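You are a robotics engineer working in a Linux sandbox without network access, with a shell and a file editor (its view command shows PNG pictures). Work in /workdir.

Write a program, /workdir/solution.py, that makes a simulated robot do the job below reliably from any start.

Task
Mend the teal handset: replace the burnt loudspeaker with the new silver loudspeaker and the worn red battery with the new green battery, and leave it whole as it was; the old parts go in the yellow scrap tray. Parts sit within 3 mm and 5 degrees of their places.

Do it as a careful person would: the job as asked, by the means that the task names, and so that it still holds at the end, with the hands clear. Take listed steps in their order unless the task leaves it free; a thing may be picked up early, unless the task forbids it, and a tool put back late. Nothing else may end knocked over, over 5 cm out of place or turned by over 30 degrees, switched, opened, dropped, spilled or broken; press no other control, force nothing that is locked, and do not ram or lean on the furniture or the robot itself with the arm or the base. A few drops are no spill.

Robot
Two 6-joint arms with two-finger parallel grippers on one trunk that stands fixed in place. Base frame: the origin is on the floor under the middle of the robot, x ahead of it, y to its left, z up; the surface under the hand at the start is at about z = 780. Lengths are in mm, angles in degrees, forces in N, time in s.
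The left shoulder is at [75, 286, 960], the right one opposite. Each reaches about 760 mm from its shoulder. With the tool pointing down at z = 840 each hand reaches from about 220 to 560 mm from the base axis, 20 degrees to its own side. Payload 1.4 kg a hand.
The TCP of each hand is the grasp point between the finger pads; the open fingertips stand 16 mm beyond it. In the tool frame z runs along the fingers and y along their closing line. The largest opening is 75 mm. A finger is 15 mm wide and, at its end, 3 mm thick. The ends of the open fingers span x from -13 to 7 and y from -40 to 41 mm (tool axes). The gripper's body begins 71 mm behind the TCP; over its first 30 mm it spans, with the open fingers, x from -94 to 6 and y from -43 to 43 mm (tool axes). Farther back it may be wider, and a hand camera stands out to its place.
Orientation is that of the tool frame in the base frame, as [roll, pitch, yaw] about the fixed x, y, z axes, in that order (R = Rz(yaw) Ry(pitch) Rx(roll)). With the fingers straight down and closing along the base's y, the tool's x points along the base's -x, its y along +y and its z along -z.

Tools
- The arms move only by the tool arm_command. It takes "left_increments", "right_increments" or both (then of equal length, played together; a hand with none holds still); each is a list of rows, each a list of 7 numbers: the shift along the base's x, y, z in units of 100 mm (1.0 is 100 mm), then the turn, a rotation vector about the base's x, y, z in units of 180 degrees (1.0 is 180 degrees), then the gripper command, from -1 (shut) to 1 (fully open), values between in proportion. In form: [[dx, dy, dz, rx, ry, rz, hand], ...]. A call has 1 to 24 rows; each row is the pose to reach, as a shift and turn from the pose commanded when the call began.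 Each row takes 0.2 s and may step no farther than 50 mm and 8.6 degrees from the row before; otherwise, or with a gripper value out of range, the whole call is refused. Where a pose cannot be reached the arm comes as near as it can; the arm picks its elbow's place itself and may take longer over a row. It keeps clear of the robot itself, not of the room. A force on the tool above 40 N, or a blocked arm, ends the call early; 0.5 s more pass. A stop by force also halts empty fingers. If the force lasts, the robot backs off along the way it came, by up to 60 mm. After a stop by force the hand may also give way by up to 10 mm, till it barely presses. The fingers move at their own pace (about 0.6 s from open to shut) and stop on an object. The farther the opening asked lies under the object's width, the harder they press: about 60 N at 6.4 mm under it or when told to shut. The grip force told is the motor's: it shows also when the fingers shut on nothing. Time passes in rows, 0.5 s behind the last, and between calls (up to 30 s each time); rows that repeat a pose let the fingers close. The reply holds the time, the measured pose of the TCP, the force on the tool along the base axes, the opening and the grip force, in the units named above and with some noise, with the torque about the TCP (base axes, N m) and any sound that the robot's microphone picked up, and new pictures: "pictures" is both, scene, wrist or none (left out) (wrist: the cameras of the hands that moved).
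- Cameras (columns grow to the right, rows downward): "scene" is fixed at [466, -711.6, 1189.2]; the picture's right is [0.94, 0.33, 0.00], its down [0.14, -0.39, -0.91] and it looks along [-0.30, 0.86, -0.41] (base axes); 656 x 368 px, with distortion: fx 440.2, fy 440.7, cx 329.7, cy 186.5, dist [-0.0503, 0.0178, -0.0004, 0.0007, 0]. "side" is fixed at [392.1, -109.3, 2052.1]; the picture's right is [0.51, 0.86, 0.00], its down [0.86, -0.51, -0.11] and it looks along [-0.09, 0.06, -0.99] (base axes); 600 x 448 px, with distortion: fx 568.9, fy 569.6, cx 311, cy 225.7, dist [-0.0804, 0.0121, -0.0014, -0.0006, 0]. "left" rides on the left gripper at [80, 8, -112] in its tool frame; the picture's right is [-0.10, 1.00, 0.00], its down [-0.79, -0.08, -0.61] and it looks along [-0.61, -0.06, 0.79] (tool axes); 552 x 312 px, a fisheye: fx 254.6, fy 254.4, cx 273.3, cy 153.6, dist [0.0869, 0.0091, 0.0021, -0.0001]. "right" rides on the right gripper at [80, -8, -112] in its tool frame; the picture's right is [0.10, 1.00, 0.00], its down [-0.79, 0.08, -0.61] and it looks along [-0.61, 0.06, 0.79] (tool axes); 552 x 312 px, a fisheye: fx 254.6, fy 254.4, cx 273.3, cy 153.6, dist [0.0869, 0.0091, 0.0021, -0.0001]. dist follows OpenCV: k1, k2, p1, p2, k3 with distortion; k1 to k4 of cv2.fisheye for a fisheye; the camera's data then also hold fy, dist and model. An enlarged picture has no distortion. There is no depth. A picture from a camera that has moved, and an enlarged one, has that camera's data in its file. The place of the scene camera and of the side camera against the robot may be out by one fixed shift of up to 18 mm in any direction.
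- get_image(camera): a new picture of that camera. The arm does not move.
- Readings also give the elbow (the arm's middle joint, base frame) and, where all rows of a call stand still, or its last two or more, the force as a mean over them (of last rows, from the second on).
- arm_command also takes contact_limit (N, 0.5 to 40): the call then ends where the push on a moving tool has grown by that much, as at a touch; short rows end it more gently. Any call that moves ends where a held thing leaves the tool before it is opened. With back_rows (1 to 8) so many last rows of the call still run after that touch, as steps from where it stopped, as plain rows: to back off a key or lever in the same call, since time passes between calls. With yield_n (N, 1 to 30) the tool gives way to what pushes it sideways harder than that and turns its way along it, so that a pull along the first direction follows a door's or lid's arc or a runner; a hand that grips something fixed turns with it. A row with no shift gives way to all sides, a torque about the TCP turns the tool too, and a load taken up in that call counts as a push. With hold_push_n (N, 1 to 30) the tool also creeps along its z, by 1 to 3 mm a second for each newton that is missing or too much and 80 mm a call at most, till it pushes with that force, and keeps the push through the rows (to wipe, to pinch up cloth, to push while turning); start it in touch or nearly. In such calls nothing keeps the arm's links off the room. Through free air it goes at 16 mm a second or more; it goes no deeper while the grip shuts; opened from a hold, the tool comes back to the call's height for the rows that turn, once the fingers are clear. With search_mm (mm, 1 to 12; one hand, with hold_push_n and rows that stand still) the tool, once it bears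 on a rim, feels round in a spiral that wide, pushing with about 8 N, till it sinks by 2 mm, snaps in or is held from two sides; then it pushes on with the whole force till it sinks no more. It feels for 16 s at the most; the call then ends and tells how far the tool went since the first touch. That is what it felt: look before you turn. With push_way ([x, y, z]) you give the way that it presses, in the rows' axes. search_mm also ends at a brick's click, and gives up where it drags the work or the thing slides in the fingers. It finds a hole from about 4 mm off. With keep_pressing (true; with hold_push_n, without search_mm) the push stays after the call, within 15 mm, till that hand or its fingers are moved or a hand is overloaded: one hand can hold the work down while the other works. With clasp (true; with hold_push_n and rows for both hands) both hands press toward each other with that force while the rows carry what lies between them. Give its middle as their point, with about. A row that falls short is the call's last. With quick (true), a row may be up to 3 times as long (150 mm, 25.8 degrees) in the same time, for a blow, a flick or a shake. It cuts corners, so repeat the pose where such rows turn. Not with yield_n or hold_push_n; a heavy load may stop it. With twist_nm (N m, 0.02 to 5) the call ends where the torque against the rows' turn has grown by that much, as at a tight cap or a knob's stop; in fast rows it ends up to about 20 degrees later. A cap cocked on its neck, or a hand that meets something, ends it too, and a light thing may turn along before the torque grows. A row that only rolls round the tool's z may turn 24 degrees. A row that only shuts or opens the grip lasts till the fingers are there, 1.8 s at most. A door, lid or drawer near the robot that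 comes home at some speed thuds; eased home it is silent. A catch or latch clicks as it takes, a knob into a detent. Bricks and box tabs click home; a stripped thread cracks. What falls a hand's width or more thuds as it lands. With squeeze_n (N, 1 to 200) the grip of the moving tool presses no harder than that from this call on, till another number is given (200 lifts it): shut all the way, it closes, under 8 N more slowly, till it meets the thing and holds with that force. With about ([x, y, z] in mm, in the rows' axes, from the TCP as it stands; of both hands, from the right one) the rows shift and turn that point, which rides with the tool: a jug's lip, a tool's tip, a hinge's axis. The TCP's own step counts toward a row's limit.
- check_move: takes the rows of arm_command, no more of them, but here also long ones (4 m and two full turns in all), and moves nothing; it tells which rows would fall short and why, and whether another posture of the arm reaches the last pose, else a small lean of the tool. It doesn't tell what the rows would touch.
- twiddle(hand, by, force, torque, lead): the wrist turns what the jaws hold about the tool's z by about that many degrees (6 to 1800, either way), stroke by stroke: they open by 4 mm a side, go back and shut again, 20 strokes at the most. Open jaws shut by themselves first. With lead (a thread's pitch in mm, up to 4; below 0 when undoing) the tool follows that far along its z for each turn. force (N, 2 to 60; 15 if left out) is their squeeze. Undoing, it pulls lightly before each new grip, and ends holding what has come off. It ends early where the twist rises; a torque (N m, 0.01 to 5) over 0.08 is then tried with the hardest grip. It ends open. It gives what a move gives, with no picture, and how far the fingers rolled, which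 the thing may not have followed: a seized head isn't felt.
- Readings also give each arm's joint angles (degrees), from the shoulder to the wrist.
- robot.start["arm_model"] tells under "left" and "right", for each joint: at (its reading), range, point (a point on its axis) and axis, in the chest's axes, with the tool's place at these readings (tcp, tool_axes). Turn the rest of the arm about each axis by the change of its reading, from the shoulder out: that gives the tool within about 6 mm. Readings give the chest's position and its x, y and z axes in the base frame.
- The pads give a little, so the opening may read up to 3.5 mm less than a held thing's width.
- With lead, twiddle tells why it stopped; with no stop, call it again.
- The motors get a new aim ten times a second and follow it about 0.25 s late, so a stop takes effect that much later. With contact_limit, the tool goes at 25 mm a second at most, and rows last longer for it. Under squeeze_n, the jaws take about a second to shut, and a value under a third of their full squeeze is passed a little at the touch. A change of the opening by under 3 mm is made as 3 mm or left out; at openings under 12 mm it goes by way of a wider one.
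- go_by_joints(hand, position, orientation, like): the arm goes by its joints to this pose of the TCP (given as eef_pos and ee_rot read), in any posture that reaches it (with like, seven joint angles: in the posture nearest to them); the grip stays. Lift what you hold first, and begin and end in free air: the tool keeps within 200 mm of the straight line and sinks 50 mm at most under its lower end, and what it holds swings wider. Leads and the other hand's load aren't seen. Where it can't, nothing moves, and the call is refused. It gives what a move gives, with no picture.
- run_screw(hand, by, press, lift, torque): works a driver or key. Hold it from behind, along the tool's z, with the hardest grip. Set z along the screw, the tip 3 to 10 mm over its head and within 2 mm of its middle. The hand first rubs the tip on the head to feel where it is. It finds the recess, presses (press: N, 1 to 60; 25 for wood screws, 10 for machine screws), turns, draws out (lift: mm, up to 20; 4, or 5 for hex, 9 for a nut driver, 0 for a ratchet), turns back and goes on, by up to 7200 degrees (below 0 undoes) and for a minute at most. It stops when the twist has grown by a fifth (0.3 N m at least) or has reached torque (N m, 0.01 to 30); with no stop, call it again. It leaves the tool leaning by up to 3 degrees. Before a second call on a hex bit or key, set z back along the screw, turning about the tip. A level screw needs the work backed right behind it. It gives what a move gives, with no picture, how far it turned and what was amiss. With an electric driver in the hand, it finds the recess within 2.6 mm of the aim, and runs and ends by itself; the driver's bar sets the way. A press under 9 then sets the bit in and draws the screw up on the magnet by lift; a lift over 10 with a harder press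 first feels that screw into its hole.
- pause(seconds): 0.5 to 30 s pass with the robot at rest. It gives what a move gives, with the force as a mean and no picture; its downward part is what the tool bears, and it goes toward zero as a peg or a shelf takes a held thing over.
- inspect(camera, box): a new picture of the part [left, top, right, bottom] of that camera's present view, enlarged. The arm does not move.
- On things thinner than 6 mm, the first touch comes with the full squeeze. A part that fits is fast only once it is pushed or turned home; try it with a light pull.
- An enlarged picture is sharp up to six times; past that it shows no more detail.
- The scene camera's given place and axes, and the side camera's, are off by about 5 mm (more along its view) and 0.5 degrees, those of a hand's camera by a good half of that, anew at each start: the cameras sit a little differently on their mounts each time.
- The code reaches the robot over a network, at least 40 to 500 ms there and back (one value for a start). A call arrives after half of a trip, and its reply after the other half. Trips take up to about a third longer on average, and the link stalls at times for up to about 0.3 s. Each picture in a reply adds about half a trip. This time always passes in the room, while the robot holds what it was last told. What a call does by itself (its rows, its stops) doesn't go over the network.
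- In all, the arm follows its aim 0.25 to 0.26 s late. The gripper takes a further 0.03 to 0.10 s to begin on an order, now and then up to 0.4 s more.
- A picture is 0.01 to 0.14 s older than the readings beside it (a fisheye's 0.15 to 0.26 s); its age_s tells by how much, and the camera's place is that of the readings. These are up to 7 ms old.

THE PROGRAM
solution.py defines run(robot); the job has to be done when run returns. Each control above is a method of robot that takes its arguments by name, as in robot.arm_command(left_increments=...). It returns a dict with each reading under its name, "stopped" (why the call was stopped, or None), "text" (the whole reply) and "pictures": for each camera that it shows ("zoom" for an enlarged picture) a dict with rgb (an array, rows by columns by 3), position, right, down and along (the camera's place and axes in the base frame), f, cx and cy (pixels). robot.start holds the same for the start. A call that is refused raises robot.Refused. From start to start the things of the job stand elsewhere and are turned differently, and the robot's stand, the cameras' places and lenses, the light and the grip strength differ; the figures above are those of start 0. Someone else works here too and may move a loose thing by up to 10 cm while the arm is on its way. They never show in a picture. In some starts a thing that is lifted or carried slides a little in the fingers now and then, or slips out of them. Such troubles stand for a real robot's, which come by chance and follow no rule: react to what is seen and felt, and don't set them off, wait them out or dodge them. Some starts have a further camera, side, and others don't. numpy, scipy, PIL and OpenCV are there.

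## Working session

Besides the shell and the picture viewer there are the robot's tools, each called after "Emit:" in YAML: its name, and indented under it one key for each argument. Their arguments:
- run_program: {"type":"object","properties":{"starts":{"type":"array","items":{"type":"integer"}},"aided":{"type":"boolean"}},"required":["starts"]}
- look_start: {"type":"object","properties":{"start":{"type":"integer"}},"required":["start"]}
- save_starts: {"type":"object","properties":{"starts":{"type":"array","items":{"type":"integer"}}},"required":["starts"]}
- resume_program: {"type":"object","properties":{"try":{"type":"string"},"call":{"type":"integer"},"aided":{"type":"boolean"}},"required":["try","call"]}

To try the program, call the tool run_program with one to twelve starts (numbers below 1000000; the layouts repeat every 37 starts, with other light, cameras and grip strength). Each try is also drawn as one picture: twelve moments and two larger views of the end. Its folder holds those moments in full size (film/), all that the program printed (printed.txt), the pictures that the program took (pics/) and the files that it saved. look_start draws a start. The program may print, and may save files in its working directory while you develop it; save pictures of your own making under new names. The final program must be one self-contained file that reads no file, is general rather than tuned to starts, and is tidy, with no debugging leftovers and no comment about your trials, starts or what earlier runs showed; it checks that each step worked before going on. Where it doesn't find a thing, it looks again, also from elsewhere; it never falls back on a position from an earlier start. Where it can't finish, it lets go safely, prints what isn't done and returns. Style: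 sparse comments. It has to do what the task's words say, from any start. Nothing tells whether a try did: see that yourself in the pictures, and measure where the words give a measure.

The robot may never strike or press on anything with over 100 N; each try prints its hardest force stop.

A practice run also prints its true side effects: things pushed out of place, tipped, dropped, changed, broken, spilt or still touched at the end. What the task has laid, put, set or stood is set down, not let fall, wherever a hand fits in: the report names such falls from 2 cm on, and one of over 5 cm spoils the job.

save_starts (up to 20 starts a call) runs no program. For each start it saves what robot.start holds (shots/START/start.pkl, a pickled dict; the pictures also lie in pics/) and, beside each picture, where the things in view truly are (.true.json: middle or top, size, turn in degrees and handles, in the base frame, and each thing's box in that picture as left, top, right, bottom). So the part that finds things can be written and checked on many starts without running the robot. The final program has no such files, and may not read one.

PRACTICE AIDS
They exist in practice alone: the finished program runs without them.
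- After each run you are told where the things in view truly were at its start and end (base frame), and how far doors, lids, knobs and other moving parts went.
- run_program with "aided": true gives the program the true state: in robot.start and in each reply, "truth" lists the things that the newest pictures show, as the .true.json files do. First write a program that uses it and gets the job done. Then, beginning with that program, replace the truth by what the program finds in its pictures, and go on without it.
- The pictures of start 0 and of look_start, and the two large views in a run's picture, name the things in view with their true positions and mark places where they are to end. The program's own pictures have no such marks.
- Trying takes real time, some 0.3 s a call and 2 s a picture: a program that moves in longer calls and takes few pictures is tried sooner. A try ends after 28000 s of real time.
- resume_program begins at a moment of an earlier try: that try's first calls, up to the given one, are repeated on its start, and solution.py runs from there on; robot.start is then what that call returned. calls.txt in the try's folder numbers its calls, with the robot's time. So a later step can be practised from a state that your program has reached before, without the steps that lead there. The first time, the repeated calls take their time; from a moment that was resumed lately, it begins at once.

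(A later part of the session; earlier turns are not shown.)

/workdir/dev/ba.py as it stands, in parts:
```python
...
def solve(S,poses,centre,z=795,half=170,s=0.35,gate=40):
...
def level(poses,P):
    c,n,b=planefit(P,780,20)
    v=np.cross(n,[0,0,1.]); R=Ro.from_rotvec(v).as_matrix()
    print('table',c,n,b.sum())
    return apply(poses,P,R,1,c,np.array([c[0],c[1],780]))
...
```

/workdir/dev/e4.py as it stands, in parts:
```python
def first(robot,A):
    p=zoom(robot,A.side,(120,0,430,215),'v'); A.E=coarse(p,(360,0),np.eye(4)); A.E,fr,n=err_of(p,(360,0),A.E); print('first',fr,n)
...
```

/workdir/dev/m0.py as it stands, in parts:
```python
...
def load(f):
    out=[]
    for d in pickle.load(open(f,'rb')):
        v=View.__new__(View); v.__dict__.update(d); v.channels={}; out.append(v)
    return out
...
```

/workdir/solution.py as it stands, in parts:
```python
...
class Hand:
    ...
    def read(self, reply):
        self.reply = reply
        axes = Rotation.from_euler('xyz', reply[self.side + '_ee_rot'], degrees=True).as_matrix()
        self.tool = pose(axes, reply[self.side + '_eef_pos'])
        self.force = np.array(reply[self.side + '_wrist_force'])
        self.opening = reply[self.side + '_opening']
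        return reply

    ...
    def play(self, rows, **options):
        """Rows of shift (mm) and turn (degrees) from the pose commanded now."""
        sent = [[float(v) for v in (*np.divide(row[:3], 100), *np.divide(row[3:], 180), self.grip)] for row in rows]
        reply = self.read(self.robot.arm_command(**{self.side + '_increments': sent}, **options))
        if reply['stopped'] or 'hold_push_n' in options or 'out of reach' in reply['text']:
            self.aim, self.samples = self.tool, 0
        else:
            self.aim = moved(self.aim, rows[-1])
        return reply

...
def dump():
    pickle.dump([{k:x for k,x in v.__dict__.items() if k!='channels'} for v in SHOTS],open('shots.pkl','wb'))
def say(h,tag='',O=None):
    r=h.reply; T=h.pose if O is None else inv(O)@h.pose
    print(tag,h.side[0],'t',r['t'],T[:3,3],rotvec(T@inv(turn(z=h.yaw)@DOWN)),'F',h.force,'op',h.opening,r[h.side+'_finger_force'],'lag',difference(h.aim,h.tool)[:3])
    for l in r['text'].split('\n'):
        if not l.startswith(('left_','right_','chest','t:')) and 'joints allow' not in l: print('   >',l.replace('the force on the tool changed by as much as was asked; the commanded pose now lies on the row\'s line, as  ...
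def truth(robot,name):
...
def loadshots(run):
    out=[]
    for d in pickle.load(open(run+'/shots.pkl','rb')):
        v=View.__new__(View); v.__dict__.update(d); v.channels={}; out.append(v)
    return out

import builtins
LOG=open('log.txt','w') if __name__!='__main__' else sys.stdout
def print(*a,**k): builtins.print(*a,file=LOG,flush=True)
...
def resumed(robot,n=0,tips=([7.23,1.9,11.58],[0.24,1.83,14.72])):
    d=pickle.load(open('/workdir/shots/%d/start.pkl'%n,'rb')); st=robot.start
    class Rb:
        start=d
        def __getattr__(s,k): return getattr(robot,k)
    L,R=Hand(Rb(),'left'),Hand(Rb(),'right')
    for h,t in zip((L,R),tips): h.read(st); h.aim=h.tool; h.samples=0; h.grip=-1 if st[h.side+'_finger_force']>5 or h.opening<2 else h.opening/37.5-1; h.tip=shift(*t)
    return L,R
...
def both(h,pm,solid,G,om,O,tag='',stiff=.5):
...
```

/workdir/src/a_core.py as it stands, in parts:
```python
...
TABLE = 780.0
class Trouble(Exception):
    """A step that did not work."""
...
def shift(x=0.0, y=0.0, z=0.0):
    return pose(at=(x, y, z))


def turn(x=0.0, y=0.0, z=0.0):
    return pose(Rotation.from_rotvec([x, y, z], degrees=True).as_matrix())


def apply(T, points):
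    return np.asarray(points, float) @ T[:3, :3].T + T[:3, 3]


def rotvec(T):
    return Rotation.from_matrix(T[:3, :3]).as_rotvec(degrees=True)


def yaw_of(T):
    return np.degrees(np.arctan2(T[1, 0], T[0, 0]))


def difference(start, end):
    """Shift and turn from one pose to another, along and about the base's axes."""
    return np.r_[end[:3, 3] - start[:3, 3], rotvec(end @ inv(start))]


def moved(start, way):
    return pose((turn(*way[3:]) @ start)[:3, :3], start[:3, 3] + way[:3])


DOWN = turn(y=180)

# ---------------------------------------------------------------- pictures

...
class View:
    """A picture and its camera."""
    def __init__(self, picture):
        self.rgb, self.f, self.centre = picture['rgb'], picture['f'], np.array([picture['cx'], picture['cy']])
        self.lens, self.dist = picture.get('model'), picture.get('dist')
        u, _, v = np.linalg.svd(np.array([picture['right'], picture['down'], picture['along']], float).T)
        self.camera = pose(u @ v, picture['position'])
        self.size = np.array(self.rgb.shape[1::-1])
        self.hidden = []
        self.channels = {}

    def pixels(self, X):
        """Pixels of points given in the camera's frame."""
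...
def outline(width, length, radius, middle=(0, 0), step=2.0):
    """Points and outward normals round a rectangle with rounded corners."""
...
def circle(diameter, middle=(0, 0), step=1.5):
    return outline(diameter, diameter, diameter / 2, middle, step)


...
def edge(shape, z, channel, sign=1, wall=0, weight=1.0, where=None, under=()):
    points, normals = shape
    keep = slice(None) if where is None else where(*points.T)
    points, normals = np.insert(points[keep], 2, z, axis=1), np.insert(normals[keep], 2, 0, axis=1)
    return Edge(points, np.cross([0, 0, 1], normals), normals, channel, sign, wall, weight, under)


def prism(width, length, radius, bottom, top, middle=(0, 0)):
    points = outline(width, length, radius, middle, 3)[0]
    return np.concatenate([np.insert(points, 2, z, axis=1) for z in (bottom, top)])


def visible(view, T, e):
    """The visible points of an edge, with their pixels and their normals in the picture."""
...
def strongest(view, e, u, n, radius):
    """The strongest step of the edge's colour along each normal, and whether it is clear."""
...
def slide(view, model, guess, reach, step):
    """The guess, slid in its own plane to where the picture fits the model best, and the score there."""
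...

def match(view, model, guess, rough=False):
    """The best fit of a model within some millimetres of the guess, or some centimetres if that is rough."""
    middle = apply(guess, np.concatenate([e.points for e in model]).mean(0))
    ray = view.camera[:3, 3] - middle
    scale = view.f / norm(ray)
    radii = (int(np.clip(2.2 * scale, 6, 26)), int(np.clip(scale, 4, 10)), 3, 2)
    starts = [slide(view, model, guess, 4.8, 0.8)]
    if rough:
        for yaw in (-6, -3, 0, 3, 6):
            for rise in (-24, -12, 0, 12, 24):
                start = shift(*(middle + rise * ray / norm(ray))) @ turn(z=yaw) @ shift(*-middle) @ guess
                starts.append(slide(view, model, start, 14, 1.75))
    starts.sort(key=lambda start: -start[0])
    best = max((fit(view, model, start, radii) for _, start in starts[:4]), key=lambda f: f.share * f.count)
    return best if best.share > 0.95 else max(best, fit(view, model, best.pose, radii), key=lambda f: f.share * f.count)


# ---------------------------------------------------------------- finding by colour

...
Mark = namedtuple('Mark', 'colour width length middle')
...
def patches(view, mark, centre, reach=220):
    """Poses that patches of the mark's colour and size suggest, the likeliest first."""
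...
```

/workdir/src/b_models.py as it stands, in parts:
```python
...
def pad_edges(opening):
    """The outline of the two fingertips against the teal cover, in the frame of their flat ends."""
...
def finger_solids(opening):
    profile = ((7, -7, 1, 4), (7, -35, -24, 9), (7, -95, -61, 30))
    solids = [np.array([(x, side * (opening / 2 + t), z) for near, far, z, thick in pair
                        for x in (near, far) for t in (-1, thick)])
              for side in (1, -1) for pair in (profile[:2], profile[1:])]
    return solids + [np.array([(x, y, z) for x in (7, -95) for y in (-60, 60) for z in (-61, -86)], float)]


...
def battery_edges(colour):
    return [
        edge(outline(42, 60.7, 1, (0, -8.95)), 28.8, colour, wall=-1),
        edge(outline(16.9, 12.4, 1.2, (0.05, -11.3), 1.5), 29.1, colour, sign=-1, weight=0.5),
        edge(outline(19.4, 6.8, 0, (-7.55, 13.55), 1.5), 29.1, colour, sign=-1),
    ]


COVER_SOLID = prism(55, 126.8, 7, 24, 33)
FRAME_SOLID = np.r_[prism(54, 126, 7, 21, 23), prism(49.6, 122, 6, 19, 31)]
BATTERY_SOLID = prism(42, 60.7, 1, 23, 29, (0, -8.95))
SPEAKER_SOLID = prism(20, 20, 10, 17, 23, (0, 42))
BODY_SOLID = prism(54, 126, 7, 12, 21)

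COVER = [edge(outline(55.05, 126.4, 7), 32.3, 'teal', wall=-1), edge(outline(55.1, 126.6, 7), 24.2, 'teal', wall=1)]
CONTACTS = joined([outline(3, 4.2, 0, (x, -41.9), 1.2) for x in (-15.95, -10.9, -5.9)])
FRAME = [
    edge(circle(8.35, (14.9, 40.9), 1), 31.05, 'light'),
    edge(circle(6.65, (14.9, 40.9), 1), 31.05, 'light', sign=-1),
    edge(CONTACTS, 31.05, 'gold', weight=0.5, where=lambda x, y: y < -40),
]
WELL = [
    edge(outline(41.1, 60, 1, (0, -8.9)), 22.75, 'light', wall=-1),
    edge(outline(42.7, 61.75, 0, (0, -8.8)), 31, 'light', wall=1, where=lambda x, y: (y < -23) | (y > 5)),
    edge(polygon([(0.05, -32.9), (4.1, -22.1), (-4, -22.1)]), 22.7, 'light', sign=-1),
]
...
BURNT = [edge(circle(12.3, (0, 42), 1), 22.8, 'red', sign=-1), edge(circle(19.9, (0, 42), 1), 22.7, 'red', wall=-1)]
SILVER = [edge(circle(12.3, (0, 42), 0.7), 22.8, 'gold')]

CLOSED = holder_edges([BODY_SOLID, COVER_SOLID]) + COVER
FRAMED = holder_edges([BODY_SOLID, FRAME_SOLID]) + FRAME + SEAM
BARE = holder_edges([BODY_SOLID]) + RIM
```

```bash
cd /workdir; grep -l "def hold" dev/*.py; grep -h -E "^(hold|pull|after|unheld|   >)" runs/021_start0/log.txt runs/021_start0/printed.txt runs/020_start4/printed.txt runs/020_start4/log.txt 2>/dev/null | cut -c1-170 | head -90
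```

```text
dev/e9.py
dev/k2.py
dev/lib0.py
dev/vis0.py
hold0 r t 25.7 [-34.22   9.28  17.5 ] [  5.18 -41.74  14.43] F [-1.6 -0.5  0.4] op 0.0 42.6 lag [-0.14 -0.41  1.02]
hold1 r t 27.1 [-31.57  10.2   12.48] [  5.13 -42.65  14.25] F [-2.5 -0.2  5.2] op 0.0 42.6 lag [2.35 0.55 3.81]
hold r t 28.3 [-31.55  10.87  11.62] [  5.31 -44.13  13.88] F [-2.7 -1.3  7.7] op 0.0 42.7 lag [5.59 2.17 7.45]
hold r t 29.5 [-30.11  11.78  11.22] [  5.66 -45.79  13.33] F [ 0.5 -0.1  7.2] op 0.0 41.9 lag [10.23  3.99 11.49]
hold r t 30.8 [-30.26  12.7   10.43] [  5.63 -47.    13.14] F [ 0.3 -0.5  9.7] op 0.0 42.4 lag [13.36  5.91 15.23]
hold r t 32.0 [-31.02  13.29  10.25] [  5.93 -48.27  12.92] F [ 0.6 -0.9 11.8] op 0.0 42.2 lag [15.9   7.43 19.57]
hold r t 33.2 [-31.09  12.8    9.73] [  5.94 -49.37  12.6 ] F [ 0.5 -0.7 13.5] op 0.0 42.7 lag [19.13  7.95 23.61]
hold r t 34.4 [-32.    12.67   9.06] [  5.75 -50.79  12.26] F [ 2.7  0.  14. ] op 0.0 42.4 lag [21.47  8.87 27.45]
hold r t 35.7 [-31.89  12.68   8.66] [  5.74 -51.89  11.94] F [ 2.2 -0.1 16.8] op 0.0 42.3 lag [24.9   9.89 31.59]
hold r t 37.0 [-32.62  12.5    8.51] [  5.84 -52.78  11.67] F [ 4.2 -0.4 15.7] op 0.0 42.0 lag [27.54 10.71 36.03]
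hold r t 38.0 [-32.62  12.5    8.51] [  5.84 -52.78  11.67] F [ 4.8  0.8 16.5] op 0.0 42.6 lag [0. 0. 0.]
   > right hand out of reach, approached as far as the arm can: row 2 (row 2: the arm would meet the robot's body; short by 4.0 mm and 0.0 degrees)
pull l t 39.6 [ 0.13  2.36 26.31] [-0.07  0.14  0.18] F [ 1.1 -2.  -1.4] op 53.9 59.9 lag [ 0.14  1.26 -2.19]
pull l t 41.0 [-0.01  2.38 27.  ] [-0.07  0.24  0.18] F [-5.1  6.2 -8.6] op 53.9 60.0 lag [-0.04  1.33 -3.98]
pull l t 42.4 [-0.15  1.62 31.73] [-0.06  0.24  0.08] F [-0.8  1.5 -1.1] op 53.9 60.3 lag [-0.11  0.5  -1.78]
   > heard: pop
after r t 38.0 [-32.62  12.5    8.51] [  5.84 -52.78  11.67] F [ 4.8  0.8 16.5] op 0.0 42.6 lag [0. 0. 0.]
   > right hand out of reach, approached as far as the arm can: row 2 (row 2: the arm would meet the robot's body; short by 4.0 mm and 0.0 degrees)
unheld r t 44.6 [-90.09  -8.6   16.04] [  4.81 -31.73  16.64] F [ 0.6  1.7 -1.2] op 0.0 43.1 lag [0. 0. 0.]
   > right hand out of reach, approached as far as the arm can: row 2 (row 2: the arm would meet the robot's body; short by 4.0 mm and 0.0 degrees)
   > stopped in row 14 (left hand): touch
   > stopped in row 13 (left hand): touch
hold0 r t 87.1 [-34.01  10.01  16.18] [  5.71 -41.81  14.22] F [-1.1  0.9  1.2] op 0.0 42.6 lag [-0.01 -0.02  0.11]
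hold1 r t 88.5 [-33.19  10.17  11.15] [  5.54 -42.24  14.19] F [-1.9 -1.3  4.7] op 0.0 42.6 lag [0.73 0.2  3.01]
hold r t 89.7 [-32.86  10.59  10.62] [  5.51 -43.35  14.  ] F [-1.9 -0.3  6.7] op 0.0 42.5 lag [4.34 1.56 7.08]
hold r t 91.0 [-33.07  11.68   9.97] [  5.81 -44.82  13.68] F [0.8 0.3 6.7] op 0.0 42.6 lag [ 7.36  3.53 10.95]
hold r t 92.2 [-33.24  11.97   9.76] [  6.11 -45.99  13.46] F [-0.2  0.2  9.1] op 0.0 42.2 lag [10.47  4.69 15.32]
hold r t 93.4 [-33.32  12.23   9.01] [  5.86 -47.53  13.15] F [ 0.1 -1.  10.4] op 0.0 42.4 lag [13.58  5.95 19.09]
hold r t 94.6 [-33.61  12.17   8.6 ] [  6.05 -48.6   12.74] F [-0.2  0.6 12.7] op 0.0 42.6 lag [16.59  6.81 23.26]
hold r t 95.8 [-34.49  12.13   7.87] [  5.83 -50.24  12.53] F [ 0.9 -0.9 14.5] op 0.0 43.1 lag [18.91  7.77 27.02]
hold r t 97.1 [-34.95  11.9    7.48] [  5.7  -51.45  12.16] F [ 2.2 -0.4 16.7] op 0.0 42.5 lag [21.72  8.53 31.19]
hold r t 98.3 [-34.87  11.77   7.14] [  5.57 -52.36  11.9 ] F [ 0.8 -2.4 17.4] op 0.0 42.2 lag [25.13  9.39 35.46]
hold r t 99.3 [-34.87  11.77   7.14] [  5.57 -52.36  11.9 ] F [ 0.1 -0.9 18.7] op 0.0 42.0 lag [0. 0. 0.]
   > right hand out of reach, approached as far as the arm can: row 2 (row 2: the arm would meet the robot's body; short by 4.0 mm and 0.0 degrees)
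pull l t 100.7 [-0.09 12.12 24.39] [-0.07  0.03  0.37] F [-3.6  3.3 -3.7] op 48.5 60.1 lag [-0.31  0.53 -2.77]
pull l t 102.2 [-0.13 12.23 24.89] [-0.07  0.13  0.37] F [-3.5  3.1 -7.4] op 48.5 60.0 lag [-0.39  0.71 -4.76]
pull l t 103.6 [-0.34 12.35 25.28] [-0.07  0.13  0.37] F [ -5.    3.9 -10.6] op 48.5 60.2 lag [-0.67  0.89 -6.86]
pull l t 105.0 [ 1.14 11.02 33.74] [-0.47 -0.28  0.36] F [ 0.2  0.7 -1.1] op 48.6 60.5 lag [ 0.94 -0.53 -0.96]
   > heard: pop
after r t 99.3 [-34.87  11.77   7.14] [  5.57 -52.36  11.9 ] F [ 0.1 -0.9 18.7] op 0.0 42.0 lag [0. 0. 0.]
   > right hand out of reach, approached as far as the arm can: row 2 (row 2: the arm would meet the robot's body; short by 4.0 mm and 0.0 degrees)
unheld r t 107.4 [-106.14  -11.52   40.05] [  5.39 -32.78  15.63] F [ 1.3 -0.5 -1.2] op 0.0 42.5 lag [0. 0. 0.]
   > stopped in row 14 (left hand): touch
pull l t 17.0 [-0.06  0.22 25.77] [-0.01  0.05 -0.08] F [-2.3  2.1 -3.4] op 54.0 53.9
pull l t 18.5 [-0.25 -0.2  26.35] [-0.01  0.05 -0.08] F [ 1.1 -1.8 -3.5] op 54.0 53.9
pull l t 20.0 [ 0.02  0.6  26.88] [-0.01  0.05  0.02] F [-3.   6.1 -9. ] op 54.0 54.1
pull l t 21.6 [ 0.34  0.43 32.69] [-0.21 -0.05 -0.09] F [ 0.4 -1.7 -1. ] op 54.0 54.2
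   > heard: pop
   > stopped in row 8 (left hand): the force on the tool changed by as much as was asked; the commanded pose now lies on the row's line, as far along as the tool got
pull l t 42.4 [-0.17 -7.86 25.19] [ 0.67 -0.29 -0.08] F [-1.5  3.3 -0.7] op 41.0 53.7
pull l t 43.9 [ 0.19 -7.98 27.39] [ 0.77 -0.29 -0.08] F [-1.6  3.  -0.4] op 41.0 54.2
pull l t 45.5 [-0.17 -7.64 29.29] [ 0.77 -0.29 -0.08] F [-0.7  1.3 -0.7] op 41.0 54.4
   > stopped in row 9 (left hand): the force on the tool changed by as much as was asked; the commanded pose now lies on the row's line, as far along as the tool got
pull l t 64.6 [ 0.03 11.65 27.07] [ 0.21 -0.13  0.15] F [-0.5  2.7 -1.9] op 48.5 54.5
pull l t 66.2 [ 0.19 11.9  27.56] [ 0.41 -0.04  0.25] F [-3.7  5.5 -6.4] op 48.5 53.7
pull l t 67.8 [ 0.33 12.3  28.08] [0.41 0.06 0.25] F [-4.8  5.8 -9.6] op 48.5 54.3
pull l t 69.3 [ 0.61 11.79 28.77] [0.41 0.16 0.25] F [  0.6   0.1 -10. ] op 48.5 53.9
pull l t 70.8 [ 0.49 11.35 29.16] [0.31 0.26 0.25] F [ -1.    2.6 -14.4] op 48.5 53.6
pull l t 72.4 [ 0.39 10.9  29.95] [0.21 0.26 0.25] F [ -0.8   0.6 -14.9] op 48.5 54.1
pull l t 74.0 [ 1.04  8.96 32.54] [-0.19  0.16  0.24] F [  0.    0.6 -15. ] op 48.5 53.8
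pull l t 75.6 [ 0.68  9.22 33.44] [-0.19  0.26  0.24] F [ -0.1   0.1 -16.1] op 48.5 54.2
pull l t 77.2 [ 1.41  9.48 36.07] [-0.19  0.26  0.24] F [  0.4  -0.6 -15.9] op 48.5 54.0
```

```bash
cd /workdir; cp -r src src_old1; python3 - <<'E'
s=open('src/a_core.py').read()
a=s.index('def match('); b=s.index('# ---------------------------------------------------------------- finding by colour')
s=s[:a]+'''def match(view, model, guess):
    """The best fit of a model within a centimetre or two of the guess."""
    middle = apply(guess, np.concatenate([e.points for e in model]).mean(0))
    ray = view.camera[:3, 3] - middle
    scale = view.f / norm(ray)
    radii = (int(np.clip(2.2 * scale, 6, 26)), int(np.clip(scale, 4, 10)), 3, 2)
    fits = [fit(view, model, slide(view, model, guess, 4.8, 0.8)[1], radii)]
    if fits[0].share < 0.93:
        starts = [slide(view, model, shift(*(middle + rise * ray / norm(ray))) @ turn(z=yaw) @ shift(*-middle) @ guess, 14, 1.75)
                  for yaw in (-6, -3, 0, 3, 6) for rise in (-24, -12, 0, 12, 24)]
        fits += [fit(view, model, start, radii) for _, start in sorted(starts, key=lambda start: -start[0])[:3]]
        fits.append(fit(view, model, max(fits, key=merit).pose, radii))
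    return max(fits, key=merit)


def merit(found):
    return found.share * found.count


'''+s[b:]
s=s.replace('''def difference(start, end):''','''def levelled(T):
    return pose(turn(z=yaw_of(T))[:3, :3], T[:3, 3])


def difference(start, end):''')
open('src/a_core.py','w').write(s)
s=open('src/b_models.py').read()
s=s.replace("BODY_SOLID = prism(54, 126, 7, 12, 21)\n","""BODY_SOLID = prism(54, 126, 7, 12, 21)
HOLDER_SOLID = np.r_[prism(92, 176, 6, 0, 12), COVER_SOLID]
TRAY_SOLID = prism(100, 130, 10, 0, 20)
BLOCK_SOLID = prism(84, 120, 1, 9, 15, (-6, 12.5))
""")
s=s.replace("\nCLOSED =","TRAY = [edge(outline(100, 130, 10, step=3), 19, 'gold', wall=-1)]\n\nCLOSED =")
open('src/b_models.py','w').write(s)
E
cat > src/c_hand.py <<'E'

# ---------------------------------------------------------------- hands

CARRY = 43
STILL = np.zeros(6)


class Hand:
    """One arm. Its `pose` is that of the middle between the fingers' flat ends."""

    def __init__(self, robot, side):
        self.robot, self.side = robot, side
        self.sign = 1 if side == 'left' else -1
        self.offset, self.bend, self.tip = np.eye(4), np.eye(4), shift(z=16)
        self.grip, self.resting = 1.0, False
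        self.load, self.held, self.pushed = None, None, np.zeros(3)
        self.read(robot.start)
        self.aim, self.samples = self.tool, 1
        self.joints = robot.start['arm_model'][side]
        self.chest = np.array(robot.start['chest position'])
        self.eye = View(robot.start['pictures'][side])
        self.mount = inv(self.tool) @ self.eye.camera

    def read(self, reply):
        axes = Rotation.from_euler('xyz', reply[self.side + '_ee_rot'], degrees=True).as_matrix()
        self.tool = pose(axes, reply[self.side + '_eef_pos'])
        self.force = np.array(reply[self.side + '_wrist_force'])
        self.opening = reply[self.side + '_opening']
        return reply

    @property
    def frame(self):
        """The tool's pose with the known errors of the readings taken out."""
        return self.offset @ self.tool @ self.bend

    @property
    def pose(self):
        return self.frame @ self.tip

    def reading_for(self, goal):
        return inv(self.offset) @ goal @ inv(self.bend @ self.tip)

    def correct(self, seen, true):
        """Learn the errors of the readings from a thing whose pose is known."""
        wrist = self.frame @ shift(z=-150)
        swing = moved(wrist, np.r_[0, 0, 0, rotvec(true @ inv(seen))]) @ inv(wrist)
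        self.bend = self.bend @ inv(self.frame) @ swing @ self.frame
        self.offset = shift(*difference(swing @ seen, true)[:3]) @ self.offset

    def play(self, rows, **options):
        """Rows of shift (mm) and turn (degrees) from the pose commanded now."""
        sent = [[float(v) for v in (*np.divide(row[:3], 100), *np.divide(row[3:], 180), self.grip)] for row in rows]
        reply = self.read(self.robot.arm_command(**{self.side + '_increments': sent}, **options))
        self.resting = False
        if reply['stopped'] or 'out of reach' in reply['text']:
            self.aim, self.samples = self.tool, 0
        else:
            self.aim = moved(self.aim, rows[-1])
        if self.load:
            self.load.pose = self.pose @ inv(self.held)
            if self.opening < self.load.width - 4:
                part, self.load = self.load, None
                part.pose = part.lying(part.pose)
                raise Trouble(f'the {part.name} slipped out of the fingers')
        return reply

    def move(self, goal, step=35.0, rest=0):
        """Go through free air. The joints stick and slip, so the commanded pose is averaged over moves."""
        way = difference(self.aim, self.reading_for(goal))
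        count = int(np.clip(np.ceil(max(norm(way[:3]) / step, norm(way[3:]) / 7.5)), 1, 24 - rest))
        reply = self.play([way * min(1, (k + 1) / count) for k in range(count + rest)])
        if reply['stopped']:
            raise Trouble(f'the {self.side} hand was stopped on its way')
        lag = difference(self.aim, self.tool)
        self.samples = 1 if norm(lag[:3]) > 5 else min(self.samples + 1, 3)
        self.aim = moved(self.aim, lag / self.samples)

    def nudge(self, way, rows=2, **options):
        """Shift the commanded pose, also against what the hand touches."""
        return self.play([np.r_[np.multiply(way, min(1, (k + 1) / rows)), 0, 0, 0] for k in range(rows + 1)], **options)

    def clear_height(self):
        if self.load:
            return TABLE + CARRY + self.held[2, 3] - self.load.bottom
        return TABLE + 70

    def rise(self):
        lack = self.clear_height() - self.pose[2, 3]
        if lack > 4:
            self.move(shift(z=lack) @ self.pose, step=10 if self.load else 25)

    def travel(self, goal):
        """Go over the things on the table to the goal, or to the clear height above it."""
        self.rise()
        goal = shift(z=max(0, self.clear_height() - goal[2, 3])) @ goal
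        for _ in range(2):
            if norm(difference(self.pose, goal)) > 4:
                self.move(goal, step=20 if self.load else 35)

    def rest(self):
        if not self.resting:
            self.travel(shift(260, 320 * self.sign, TABLE + 170) @ self.grasp(0, 0, 0))
            self.resting = True

    def open(self, width):
        self.grip = float(np.clip(width / 37.5 - 1, -1, 1))
        self.play([STILL] * 2)

    def shut(self, force):
        self.grip = -1.0
        self.play([STILL] * 3, squeeze_n=force)

    def touch_down(self):
        """Sink till what the hand holds stands on something."""
        for _ in range(5):
            before = self.pose[2, 3]
            if self.nudge((0, 0, -24), 12, contact_limit=10)['stopped'] and before - self.pose[2, 3] < 2:
                return
            if self.pose[2, 3] < TABLE - 20:
                break
        raise Trouble('nothing to set the part down on')

    def release(self):
        part, self.load = self.load, None
        self.open(part.spread)
        self.rise()

    def push(self, way, force, depth):
        """Press on step by step, up to a force or a snap, and tell whether it snapped."""
        while norm(self.pushed) < depth:
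            reply = self.nudge(way)
            self.pushed = np.zeros(3) if reply['stopped'] else self.pushed + way
            if 'snap' in reply['text']:
                return True
            if reply['stopped'] or 'out of reach' in reply['text'] or self.force[2] > force:
                break
        return False

    def ease(self):
        """Take back the push."""
        back, self.pushed = -self.pushed * (0.85, 0.85, 1), np.zeros(3)
        if back.any():
            self.nudge(back, int(norm(back) / 6) + 1)
            self.aim, self.samples = self.tool, 0

    def view(self, picture):
        view = View(picture)
        view.camera = self.frame @ inv(self.tool) @ view.camera
        view.hidden = [apply(inv(view.camera) @ self.pose, solid) for solid in finger_solids(self.opening)]
        return view

    def look_around(self):
        return self.view(self.robot.get_image(camera=self.side)['pictures'][self.side])

    def look(self, points, margin=14):
        """An enlarged picture of these points."""
        u = self.eye.pixels(apply(inv(self.frame @ self.mount), points))
        margin = np.maximum(margin, 36 - np.ptp(u, axis=0) / 2)
        low = np.clip(u.min(0) - margin, 0, self.eye.size - 40)
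        high = np.clip(u.max(0) + margin, low + 40, self.eye.size)
        return self.view(self.robot.inspect(camera=self.side, box=[float(v) for v in (*low, *high)])['pictures']['zoom'])

    def find_tips(self, axes, background):
        """Measure where the fingertips are for the camera, against a plain teal spot."""
        ray = axes @ (-0.55, 0, 0.83)
        self.move(pose(axes, background + ray * 22 / ray[2]))
        self.open(24)
        view = self.look(apply(self.pose, [(x, y, 0) for x in (-22, 18) for y in (-25, 25)]), 0)
        view.hidden = []
        found = fit(view, pad_edges(self.opening), self.pose, (60, 60, 60, 50, 20, 6, 3), stiff=100)
        tip = inv(self.frame) @ found.pose
        if found.share < 0.6 or norm(tip[:3, 3] - (0, 0, 16)) > 15:
            raise Trouble(f'the {self.side} fingertips were not made out')
        self.tip = shift(*tip[:3, 3])

    def grasp(self, y, z, lean, yaw=0):
        """Pose of the fingers across a part, with their lowest corner at z. They lean away from the camera."""
        above = shift(0, y, z + 5.3 * np.sin(np.radians(lean))) @ turn(z=self.sign * (yaw - 90)) @ DOWN
        return above @ shift(x=-min(0.3 * lean, 2.4)) @ turn(y=-lean)

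    def reaches(self, goal, spare=4.0):
        """Whether the joints can take this pose with some degrees to spare."""
        used = [j for j, (low, high) in enumerate(self.joints['range']) if high > low]
        axes, points, at, limits = (np.array(self.joints[key], float)[used] for key in ('axis', 'point', 'at', 'range'))
        rest = pose(np.transpose(self.joints['tool_axes']), self.joints['tcp'])
        goal = shift(*-self.chest) @ self.reading_for(goal)
        q = at.copy()
        for _ in range(25):
            T, lines = np.eye(4), []
            for axis, point, angle in zip(axes, points, q - at):
                lines.append((T[:3, :3] @ axis, apply(T, point)))
                spin = cv2.Rodrigues(axis * np.radians(angle))[0]
                T = T @ pose(spin, point - spin @ point)
            T = T @ rest
            miss = difference(T, goal) * (1, 1, 1, 3, 3, 3)
            if norm(miss) < 0.5:
                return bool((q > limits[:, 0] + spare).all() and (q < limits[:, 1] - spare).all())
            J = np.array([np.r_[np.radians(np.cross(axis, T[:3, 3] - point)), 3 * axis] for axis, point in lines]).T
            q = q + np.linalg.solve(J.T @ J + 0.05 * np.eye(len(q)), J.T @ miss).clip(-15, 15)
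        return False

    def lean_for(self, places, y, z, yaw=0, most=40):
        """The least lean with which a part can be gripped at all these places, and lifted."""
        for lean in range(0, most + 1, 2):
            if all(self.reaches(shift(z=h) @ place @ self.grasp(y, z, lean, yaw)) for h in (35, 0) for place in places):
                return lean
        return None
E
cat > src/d_job.py <<'E'

# ---------------------------------------------------------------- things

class Thing:
    """Something to be found, and the pose at which it was last seen."""

    def __init__(self, name, edges, solid, mark, ends=1):
        self.name, self.edges, self.solid, self.mark = name, edges, solid, mark
        self.ends = ends  # 2 if the edges tell its ends apart, 0 if it is round
        self.bottom, self.middle = solid[:, 2].min(), (solid.min(0) + solid.max(0)) / 2
        self.grip = (0, 25)
        self.pose = None

    def lying(self, T):
        """The pose flat on the table below this one."""
        x, y, _ = apply(T, self.middle)
        return shift(x, y, TABLE - self.bottom) @ turn(z=yaw_of(T)) @ shift(*-self.middle[:2])

    def away(self, start, end):
        """Shift of its middle and turn from one pose to another, in the axes of the first."""
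        return np.r_[apply(inv(start) @ end, self.middle) - self.middle, rotvec(inv(start) @ end)]


class Part(Thing):
    """`width` is the opening read in the grip, `entry` the height above its seat at which it starts to go in."""

    def __init__(self, name, edges, solid, mark, ends, grip, width, spread, squeeze, entry, lean, press=None):
        super().__init__(name, edges, solid, mark, ends)
        self.grip, self.width, self.spread, self.squeeze = grip, width, spread, squeeze
        self.entry, self.lean, self.press = entry, lean, press


def battery(colour):
    return Part(f'{colour} battery', battery_edges(colour), BATTERY_SOLID, Mark(colour, 42, 61, (0, -9, 29)), ends=2,
                grip=(-9, 25), width=41, spread=52, squeeze=60, entry=8, lean=20)


def speaker(name, edges, colour, size):
    return Part(f'{name} loudspeaker', edges, SPEAKER_SOLID, Mark(colour, size, size, (0, 42, 23)), ends=0,
                grip=(42, 20.3), width=18.7, spread=32, squeeze=30, entry=2.4, lean=10)


# ---------------------------------------------------------------- the job

TRIES = 8
FREE_SPOTS = ((-105, 200), (-105, 60), (-105, -50), (-5, 335), (-105, 340))


class Job:
    def __init__(self, robot):
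        self.robot = robot
        self.hands = [Hand(robot, 'left'), Hand(robot, 'right')]
        self.cover = Part('cover', COVER, COVER_SOLID, Mark('teal', 55, 127, (0, 0, 33)), ends=1,
                          grip=(12, 26), width=54, spread=66, squeeze=60, entry=7, lean=30, press=33)
        self.frame = Part('inner frame', FRAME + WELL, FRAME_SOLID, Mark('light', 41, 60, (0, -9, 23)), ends=2,
                          grip=(12, 25.8), width=48.6, spread=64, squeeze=60, entry=2, lean=30, press=23)
        self.red, self.green = battery('red'), battery('green')
        self.burnt, self.silver = speaker('burnt', BURNT, 'red', 20), speaker('silver', SILVER, 'gold', 12.3)
        self.parts = [self.cover, self.frame, self.red, self.green, self.burnt, self.silver]
        self.tray = Thing('scrap tray', TRAY, TRAY_SOLID, Mark('gold', 100, 130, (0, 0, 18)))
        self.handset = Thing('handset', CLOSED, HOLDER_SOLID, self.cover.mark)
        self.inside = [self.burnt, self.frame, self.red, self.cover]
        self.block = None

    def other(self, hand):
        return self.hands[hand is self.hands[0]]

    def set_inside(self, parts):
        """Note what the handset holds, from the bottom up, and so what it looks like."""
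        self.inside, handset = parts, self.handset
        if self.cover in parts:
            handset.edges, handset.mark = CLOSED, self.cover.mark
        elif self.frame in parts:
            handset.edges = FRAMED + (WELL if parts[-1] is self.frame else parts[-1].edges)
            handset.mark = parts[-1].mark
        else:
            handset.edges, handset.mark = BARE + (parts[-1].edges if parts else []), Mark('teal', 54, 126, (0, 0, 21))

    # ------------------------------------------------------------ seeing

    def see(self, hand, thing, *guesses):
        """The pose of a thing that is near one of the guesses, or None."""
        view = hand.look(apply(guesses[0], thing.solid))
        for part in self.parts:
            if part is not thing and part not in self.inside and part.pose is not None and thing not in self.parts:
                if (abs(thing.away(guesses[0], part.pose @ shift(*part.middle - thing.middle))[:2]) < (60, 100)).all():
                    view.hidden.append(apply(inv(view.camera) @ part.pose, part.solid))
        found = max((match(view, thing.edges, guess) for guess in guesses), key=merit)
        height = apply(found.pose, thing.solid)[:, 2].min() - TABLE
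        if found.share > 0.72 and found.count > 25 and -20 < height < CARRY + 25:
            return found.pose
        return None

    def hints(self, view, thing, near, reach):
        """Poses that the colours in a picture suggest for a thing, turned as little as may be."""
        poses = []
        for T in patches(view, thing.mark, apply(near, thing.mark.middle), reach):
            angle = (yaw_of(T) - yaw_of(near) + 90) % 180 - 90 if thing.ends else 0
            poses.append(shift(*apply(T, thing.mark.middle)) @ turn(z=yaw_of(near) + angle)
                         @ shift(*np.negative(thing.mark.middle)))
        return poses[:3]

    def spot(self, hand, thing, near):
        """Look for a thing from where the hand is, and note its pose."""
        seen = self.see(hand, thing, near)
        if seen is None:
            reverse = shift(*thing.mark.middle) @ turn(z=180) @ shift(*np.negative(thing.mark.middle))
            for hint in self.hints(hand.look_around(), thing, levelled(near), 170):
                seen = self.see(hand, thing, *(hint, hint @ reverse)[:max(1, thing.ends)])
                if seen is not None:
                    break
        if seen is not None:
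            thing.pose = seen
        return seen is not None

    def places(self, thing):
        """Where to look for a thing, the likeliest place first."""
        if thing.pose is not None:
            near, reach, views = thing.pose, 160, []
            yield near
        else:
            centre = shift(430, 0) if self.handset.pose is None else self.handset.pose
            near, reach = thing.lying(centre @ shift(*-thing.middle)), 300
            views = [View(picture) for picture in self.robot.start['pictures'].values()]
        for fresh in (False, True):
            if fresh:
                cameras = [camera for camera in ('side', 'scene') if camera in self.robot.start['pictures']]
                views = [View(self.robot.get_image(camera=camera)['pictures'][camera]) for camera in cameras]
            hints = [(rank, -view.camera[2, 3], hint) for view in views
                     for rank, hint in enumerate(self.hints(view, thing, levelled(near), reach))]
            yield from (hint for _, _, hint in sorted(hints, key=lambda hint: hint[:2]))
        for angle in np.radians((90, 270, 180, 0, 135, 225, 45, 315)):
            yield shift(0.65 * reach * np.cos(angle), 0.65 * reach * np.sin(angle)) @ levelled(near)

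    def go_over(self, hand, thing, place):
        """Bring an empty hand to where its camera has a good view of a place, if it reaches that far."""
        above = shift(*apply(place, (0, thing.grip[0], 0))[:2], TABLE + 55) @ turn(z=np.clip(yaw_of(place), -35, 35))
        for yaw, most in ((0, 16), (45, 36)):
            lean = hand.lean_for([above], 0, 0, yaw, most)
            if lean is not None:
                self.other(hand).rest()
                hand.grip = 1.0
                hand.travel(above @ hand.grasp(0, 0, lean, yaw) @ shift(z=-30))
                return True
        return False

    def find(self, thing, hands):
        """Find a thing with the first of the hands that gets there, and return that hand."""
        tried = []
        for place in self.places(thing):
            at = apply(place, thing.middle)
            if all(norm(at - other) > 40 for other in tried):
                tried.append(at)
                hand = next((hand for hand in hands if self.go_over(hand, thing, place)), None)
                if hand and self.spot(hand, thing, place):
                    return hand
        raise Trouble(f'the {thing.name} was not found')

    def follow(self, hand, thing):
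        """Measure a thing again that should be where it was."""
        seen = self.see(hand, thing, thing.pose)
        if seen is None or norm(thing.away(thing.pose, seen)[:2]) > 12:
            raise Trouble(f'the {thing.name} is not where it was')
        thing.pose = seen
        if thing is hand.load:
            hand.held = inv(seen) @ hand.pose

    def misfit(self, hand, part):
        """How far a part is from its seat in the handset."""
        self.follow(hand, part)
        self.follow(hand, self.handset)
        return part.away(self.handset.pose, part.pose)

    # ------------------------------------------------------------ getting ready

    def calibrate(self, hand):
        """Learn a hand's errors from the closed handset, which lies level."""
        known = self.handset.pose
        self.find(self.handset, [hand])
        self.go_over(hand, self.handset, self.handset.pose)
        self.follow(hand, self.handset)
        true = self.handset.lying(self.handset.pose)
        if known is not None and norm(self.handset.away(true, known)) < 30:
            true = self.handset.lying(known)
        hand.correct(self.handset.pose, true)
        self.handset.pose = true
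        for yaw, most in ((0, 8), (45, 40)):
            lean = hand.lean_for([true], -33 + 20 * hand.sign, 40, yaw, most)
            if lean is not None:
                return hand.find_tips((true @ hand.grasp(0, 0, lean, yaw))[:3, :3], apply(true, (0, -33, 33)))
        raise Trouble(f'the {hand.side} hand does not reach the handset')

    def find_spares(self):
        self.find(self.green, self.hands[::-1])
        self.block = apply(self.green.pose, BLOCK_SOLID)
        self.silver.pose = self.green.pose @ shift(y=6.8)

    # ------------------------------------------------------------ taking and laying

    def free_spots(self, part):
        """Poses for a part on the table, clear of the other things."""
        taken = [self.block] + [apply(thing.pose, thing.solid) for thing in self.parts + [self.tray, self.handset]
                                if thing is not part and thing not in self.inside and thing.pose is not None]
        spots = [part.lying(shift(x, y) @ self.handset.pose @ shift(*-part.middle)) for x, y in FREE_SPOTS]
        return [spot for spot in spots if not any(overlap(apply(spot, part.solid), solid) for solid in taken)]

    def plan(self, part, start, goals, most):
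        """The hand, lean and goal with which a part is moved most upright, or None."""
        plans = [(hand, hand.lean_for([start, goal], *part.grip, most=most), goal) for hand in self.hands for goal in goals]
        plans = [plan for plan in plans if plan[1] is not None]
        return min(plans, key=lambda plan: max(plan[1], part.lean - 10), default=None)

    def fetch(self, part, goals):
        """Take a part with a hand that can bring it to one of the goals, by way of the table if need be."""
        start = self.handset.pose if part in self.inside else part.pose
        plan = self.plan(part, start, goals, part.lean)
        if plan is None:
            spots = [spot for spot in self.free_spots(part) if self.plan(part, spot, goals, part.lean)]
            plan = self.plan(part, start, spots, 36)
            if plan is None:
                raise Trouble(f'the {part.name} is out of reach')
            hand, lean, spot = plan
            self.take(hand, part, lean)
            self.lay(hand, spot)
            plan = self.plan(part, spot, goals, part.lean)
        hand, lean, goal = plan
        self.take(hand, part, lean)
        return hand, goal

    def take(self, hand, part, lean):
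        thing = self.handset if part in self.inside else part
        expected = thing.pose
        if self.find(thing, [hand, self.other(hand)]) is not hand or norm(thing.away(expected, thing.pose)[:2]) > 30:
            raise Trouble(f'the {thing.name} has been moved')
        y, z = part.grip
        hand.grip = part.spread / 37.5 - 1
        self.reach(hand, thing, hand.grasp(y, z - 2 if lean > part.lean and not part.ends else z, lean))
        hand.shut(part.squeeze)
        if abs(hand.opening - part.width) > 1.3:
            hand.open(part.spread)
            raise Trouble(f'the grip on the {part.name} was not right')
        hand.load, hand.held = part, inv(thing.pose) @ hand.pose
        if part in self.inside:
            if part.press:
                self.pull_off(hand)
            self.set_inside(self.inside[:-1])
        hand.rise()
        self.follow(hand, part)

    def reach(self, hand, thing, grasp):
        """Bring the fingers down round a thing, looking again at each height."""
        stages = [(30, 6, 15), (11, 3, 4), (0, 2.5, 0.8)]
        for _ in range(10):
            height, aside, below = stages[0]
            hand.move(thing.pose @ shift(z=height) @ grasp, step=4 + height, rest=1)
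            self.follow(hand, thing)
            miss = (inv(thing.pose) @ hand.pose)[:3, 3] - grasp[:3, 3]
            if norm(miss[:2]) < aside and abs(miss[2] - height) < below:
                stages.pop(0)
                if not stages:
                    return
            elif height < 30 and norm(miss[:2]) > 7:
                break
        raise Trouble(f'the fingers did not get round the {thing.name}')

    def hold_down(self, hand, force):
        """Press the holder onto the table with shut fingers, coming in low from the robot's side."""
        press = shift(-35, -10 * hand.sign, 12) @ turn(z=-15 * hand.sign) @ turn(y=-42) @ hand.grasp(0, 0, 0)
        hand.grip = -1.0
        hand.travel(self.handset.pose @ press @ shift(z=-75))
        seen = self.see(hand, self.handset, self.handset.pose)
        if seen is None:
            raise Trouble('the holder was not made out')
        hand.move(seen @ shift(z=14) @ press @ shift(z=-10))
        hand.move(seen @ shift(z=4) @ press, step=6)
        hand.push(np.array([0, 0, -8.0]), force, 8)
        hand.push(seen[:3, :3] @ turn(z=-15 * hand.sign)[:3, :3] @ (-2.7, 0, -5.4), force, 70)

    def pull_off(self, hand):
        helper, part = self.other(hand), hand.load
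        self.hold_down(helper, 16)
        start, free = hand.pose[2, 3], False
        while not free and norm(hand.pushed) < 36 and hand.pose[2, 3] < start + 8:
            reply = hand.nudge((0, 0, 2.5))
            hand.pushed = np.zeros(3) if reply['stopped'] else hand.pushed + (0, 0, 2.5)
            free = 'pop' in reply['text'] or (hand.pose[2, 3] > start + 5 and abs(hand.force[2]) < 4)
            if reply['stopped']:
                break
        if not free:
            raise Trouble(f'the {part.name} did not come off')
        hand.pushed = np.zeros(3)
        self.set_inside(self.inside[:-1] + [None])
        helper.ease()
        helper.move(shift(-40, 0, 50) @ helper.pose)
        helper.rest()

    def lay(self, hand, place):
        hand.travel(place @ hand.held)
        hand.move(shift(z=10) @ place @ hand.held, step=10)
        hand.touch_down()
        hand.release()

    def carry_over(self, hand, thing, place):
        """Carry the load over a place on a thing, and measure both."""
        for _ in range(3):
            expected = thing.pose
            hand.travel(expected @ place @ hand.held)
            self.follow(hand, hand.load)
            if not self.spot(hand, thing, expected):
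                break
            if norm(thing.away(expected, thing.pose)[:2]) < 15:
                return
        raise Trouble(f'the {thing.name} is not where it was')

    def let_go(self):
        """Get both hands free and clear of the work, with what they held set down."""
        for hand in sorted(self.hands, key=lambda hand: not hand.load):
            hand.ease()
        for hand in sorted(self.hands, key=lambda hand: bool(hand.load)):
            if hand.load in self.inside:
                hand.release()
            elif hand.load:
                self.other(hand).rest()
                part = hand.load
                self.lay(hand, min(self.free_spots(part), key=lambda spot: norm(part.away(part.pose, spot)[:2])))
            hand.rise()

    # ------------------------------------------------------------ steps

    def park(self, part):
        self.lay(*self.fetch(part, self.free_spots(part)))

    def in_tray(self, part):
        self.find(self.tray, self.hands)
        self.find(part, self.hands)
        x, y, z = apply(inv(self.tray.pose) @ part.pose, part.middle)
        return abs(x) < 40 and abs(y) < 55 and z < 18

    def discard(self, part, y):
        if part not in self.inside and self.in_tray(part):
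            return
        place = shift(0, y, 4 - part.bottom) @ shift(*-part.middle[:2])
        hand, _ = self.fetch(part, [self.tray.pose @ place])
        self.carry_over(hand, self.tray, place)
        self.lay(hand, self.tray.pose @ place)
        if not self.in_tray(part):
            raise Trouble(f'the {part.name} is not in the tray')

    def install(self, part):
        if norm(part.away(self.handset.pose, part.pose)[:2]) > 8 or not self.entered(self.find(part, self.hands), part):
            hand, _ = self.fetch(part, [self.handset.pose])
            self.carry_over(hand, self.handset, np.eye(4))
            self.insert(hand, part)
            hand.release()
        self.seat(part)
        self.set_inside(self.inside + [part])

    def entered(self, hand, part):
        miss = self.misfit(hand, part)
        return norm(miss[:2]) < 1.6 and miss[2] < part.entry - 0.4 and norm(miss[3:]) < (3 if part.ends else 8)

    def insert(self, hand, part):
        """Line the part up over its seat, feel it in and take it down."""
        for _ in range(3):
            hover = part.entry + 2.5
            for height in (hover + 6, hover, hover, hover, hover):
                hand.move(self.handset.pose @ shift(z=height) @ hand.held, step=4, rest=1)
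                miss = self.misfit(hand, part)
                if height == hover and (abs(miss[:2]) < 0.7).all():
                    break
            hand.nudge(self.handset.pose[:3, :3] @ (0, 0, part.entry - 4.5 - miss[2]), 5)
            if not self.entered(hand, part):
                hand.play(spiral(3.5))
                if not self.entered(hand, part):
                    hand.nudge((0, 0, 10), 4)
                    continue
            hand.nudge((0, 0, -max(0, part.entry - 2)), 4)
            return
        raise Trouble(f'the {part.name} did not go in')

    def seat(self, part):
        """Check that a part lies in its seat, and press it home if it snaps in."""
        hand = self.find(part, self.hands)
        if not self.entered(hand, part):
            raise Trouble(f'the {part.name} does not lie in its seat')
        snapped = False
        for y in (0, 0, 20, -30) if part.press else ():
            lean = hand.lean_for([self.handset.pose], y, part.press)
            hand.grip = -1.0
            for height in (15, 2):
                hand.move(self.handset.pose @ hand.grasp(y, part.press + 1 + height, lean), step=height + 5)
            snapped = hand.push(self.handset.pose[:3, :3] @ (0, 0, -3), 45, 60)
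            hand.ease()
            hand.rise()
            if snapped:
                break
        if part.press:
            self.find(part, [hand])
        miss = self.misfit(hand, part)
        if norm(miss[:2]) > 2 or miss[2] > (0.5 if part.press and not snapped else 1.5):
            raise Trouble(f'the {part.name} is not home')

    def persist(self, step, *arguments):
        """Do a step, starting it afresh from what is seen whenever it goes wrong."""
        for attempt in range(TRIES):
            try:
                if attempt:
                    self.let_go()
                return step(*arguments)
            except Trouble as trouble:
                print(f'Trying again: {trouble}.')
        raise Trouble(f'it failed {TRIES} times')

    def steps(self):
        left, right = self.hands
        return [
            ('look at the handset with the right hand', self.calibrate, right),
            ('find the spare parts', self.find_spares),
            ('look at the handset with the left hand', self.calibrate, left),
            ('find the scrap tray', self.find, self.tray, self.hands),
            ('take the cover off', self.park, self.cover),
            ('scrap the red battery', self.discard, self.red, -15),
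            ('take the inner frame off', self.park, self.frame),
            ('scrap the burnt loudspeaker', self.discard, self.burnt, 38),
            ('fit the silver loudspeaker', self.install, self.silver),
            ('fit the inner frame', self.install, self.frame),
            ('fit the green battery', self.install, self.green),
            ('fit the cover', self.install, self.cover),
        ]


def overlap(a, b, gap=6):
    return (a.min(0) < b.max(0) + gap)[:2].all() and (b.min(0) < a.max(0) + gap)[:2].all()


def spiral(radius, count=22, turns=2.5):
    """Rows that wind outwards and come back to the middle."""
    share = np.arange(1, count + 1) / count
    reach = radius * np.minimum(1, np.minimum(2 * share, 8 * (1 - share)))
    angle = 2 * np.pi * turns * share
    return [np.r_[r * np.cos(a), r * np.sin(a), 0, 0, 0, 0] for r, a in zip(reach, angle)] + [STILL] * 2


def run(robot):
    job = Job(robot)
    steps = job.steps()
    try:
        while steps:
            job.persist(*steps[0][1:])
            steps.pop(0)
        print('The handset is mended and the old parts are in the scrap tray.')
    except Trouble as trouble:
        print(f'Stopped, as {trouble}. Not done: ' + '; '.join(step[0] for step in steps) + '.')
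    job.let_go()
    for hand in job.hands:
        hand.rest()
E
python3 - <<'E'
s=open('/workdir/src/d_job.py').read()
s=s.replace("""            if part.press:
                self.pull_off(hand)
            self.set_inside(self.inside[:-1])
        hand.rise()
""","""            if part.press:
                self.pull_off(hand)
            self.set_inside(self.inside[:-1])
        if not self.other(hand).resting:
            self.stand_back(self.other(hand))
        hand.rise()
""")
s=s.replace("""        hand.pushed = np.zeros(3)
        self.set_inside(self.inside[:-1] + [None])
        helper.ease()
        helper.move(shift(-40, 0, 50) @ helper.pose)
        helper.rest()
""","""        hand.pushed = np.zeros(3)

    def stand_back(self, helper):
        helper.ease()
        helper.move(shift(-40, 0, 50) @ helper.pose)
        helper.rest()
""")
open('/workdir/src/d_job.py','w').write(s)
E
cat > dev/debug.py <<'E'

# ======== development only
import pickle, sys, time, builtins, traceback, os
np.set_printoptions(precision=2, suppress=True, linewidth=190)
LOG=open('log.txt','w') if __name__!='__main__' else sys.stdout
def log(*a,**k): builtins.print(*a,file=LOG,flush=True)
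def print(*a): builtins.print(*a); log('PRINT',*a)
SHOTS=[]; CALLS=[0]; LAST={}; TRUTH={}; ALL=[0]; JOB=[None]
def overlay(view,model,P,name):
    T=inv(view.camera)@P; im=cv2.resize(view.rgb[...,::-1],None,fx=1.5,fy=1.5)
    for e in model:
        pts,u,n=visible(view,T,e)
        if not len(pts): continue
        q,ok=strongest(view,e,u,n,2); ok&=norm(q-u,axis=1)<1.3
        for a,g in zip(u,ok): cv2.circle(im,tuple(((a+.5)*1.5*8-4).astype(int)),10,(0,255,0) if g else (0,0,255),-1,cv2.LINE_AA,3)
    cv2.imwrite(name,im,[cv2.IMWRITE_JPEG_QUALITY,85])
_match=match
def match(view,model,guess):
    r=_match(view,model,guess); view.fits=getattr(view,'fits',[])+[(guess,r)]
    c=np.concatenate([e.points for e in model]).mean(0); d=inv(guess)@r.pose
    if hasattr(view,'n'):
        log('      see v%d c%d %s %s %.2f %d'%(view.n,CALLS[0],view.side[0],LAST.get('thing'),r.share,r.count),'at',apply(r.pose,c)-[0,0,780],rotvec(r.pose),'moved',apply(d,c)-c)
        view.thing=LAST.get('thing'); view.inside=[p.name for p in JOB[0].inside]
        if r.share<.88 or ALL[0]: overlay(view,model,r.pose,'v%03d.jpg'%view.n)
    return r
_fit=fit
def fit(view,model,guess,radii=(12,6,3,2),stiff=.5):
    r=_fit(view,model,guess,radii,stiff)
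    if stiff==100 and hasattr(view,'n'): log('      tips v%d %.2f'%(view.n,r.share),(inv(guess)@r.pose)[:3,3]); overlay(view,model,r.pose,'v%03d.jpg'%view.n)
    return r
_view=Hand.view
def view(self,p):
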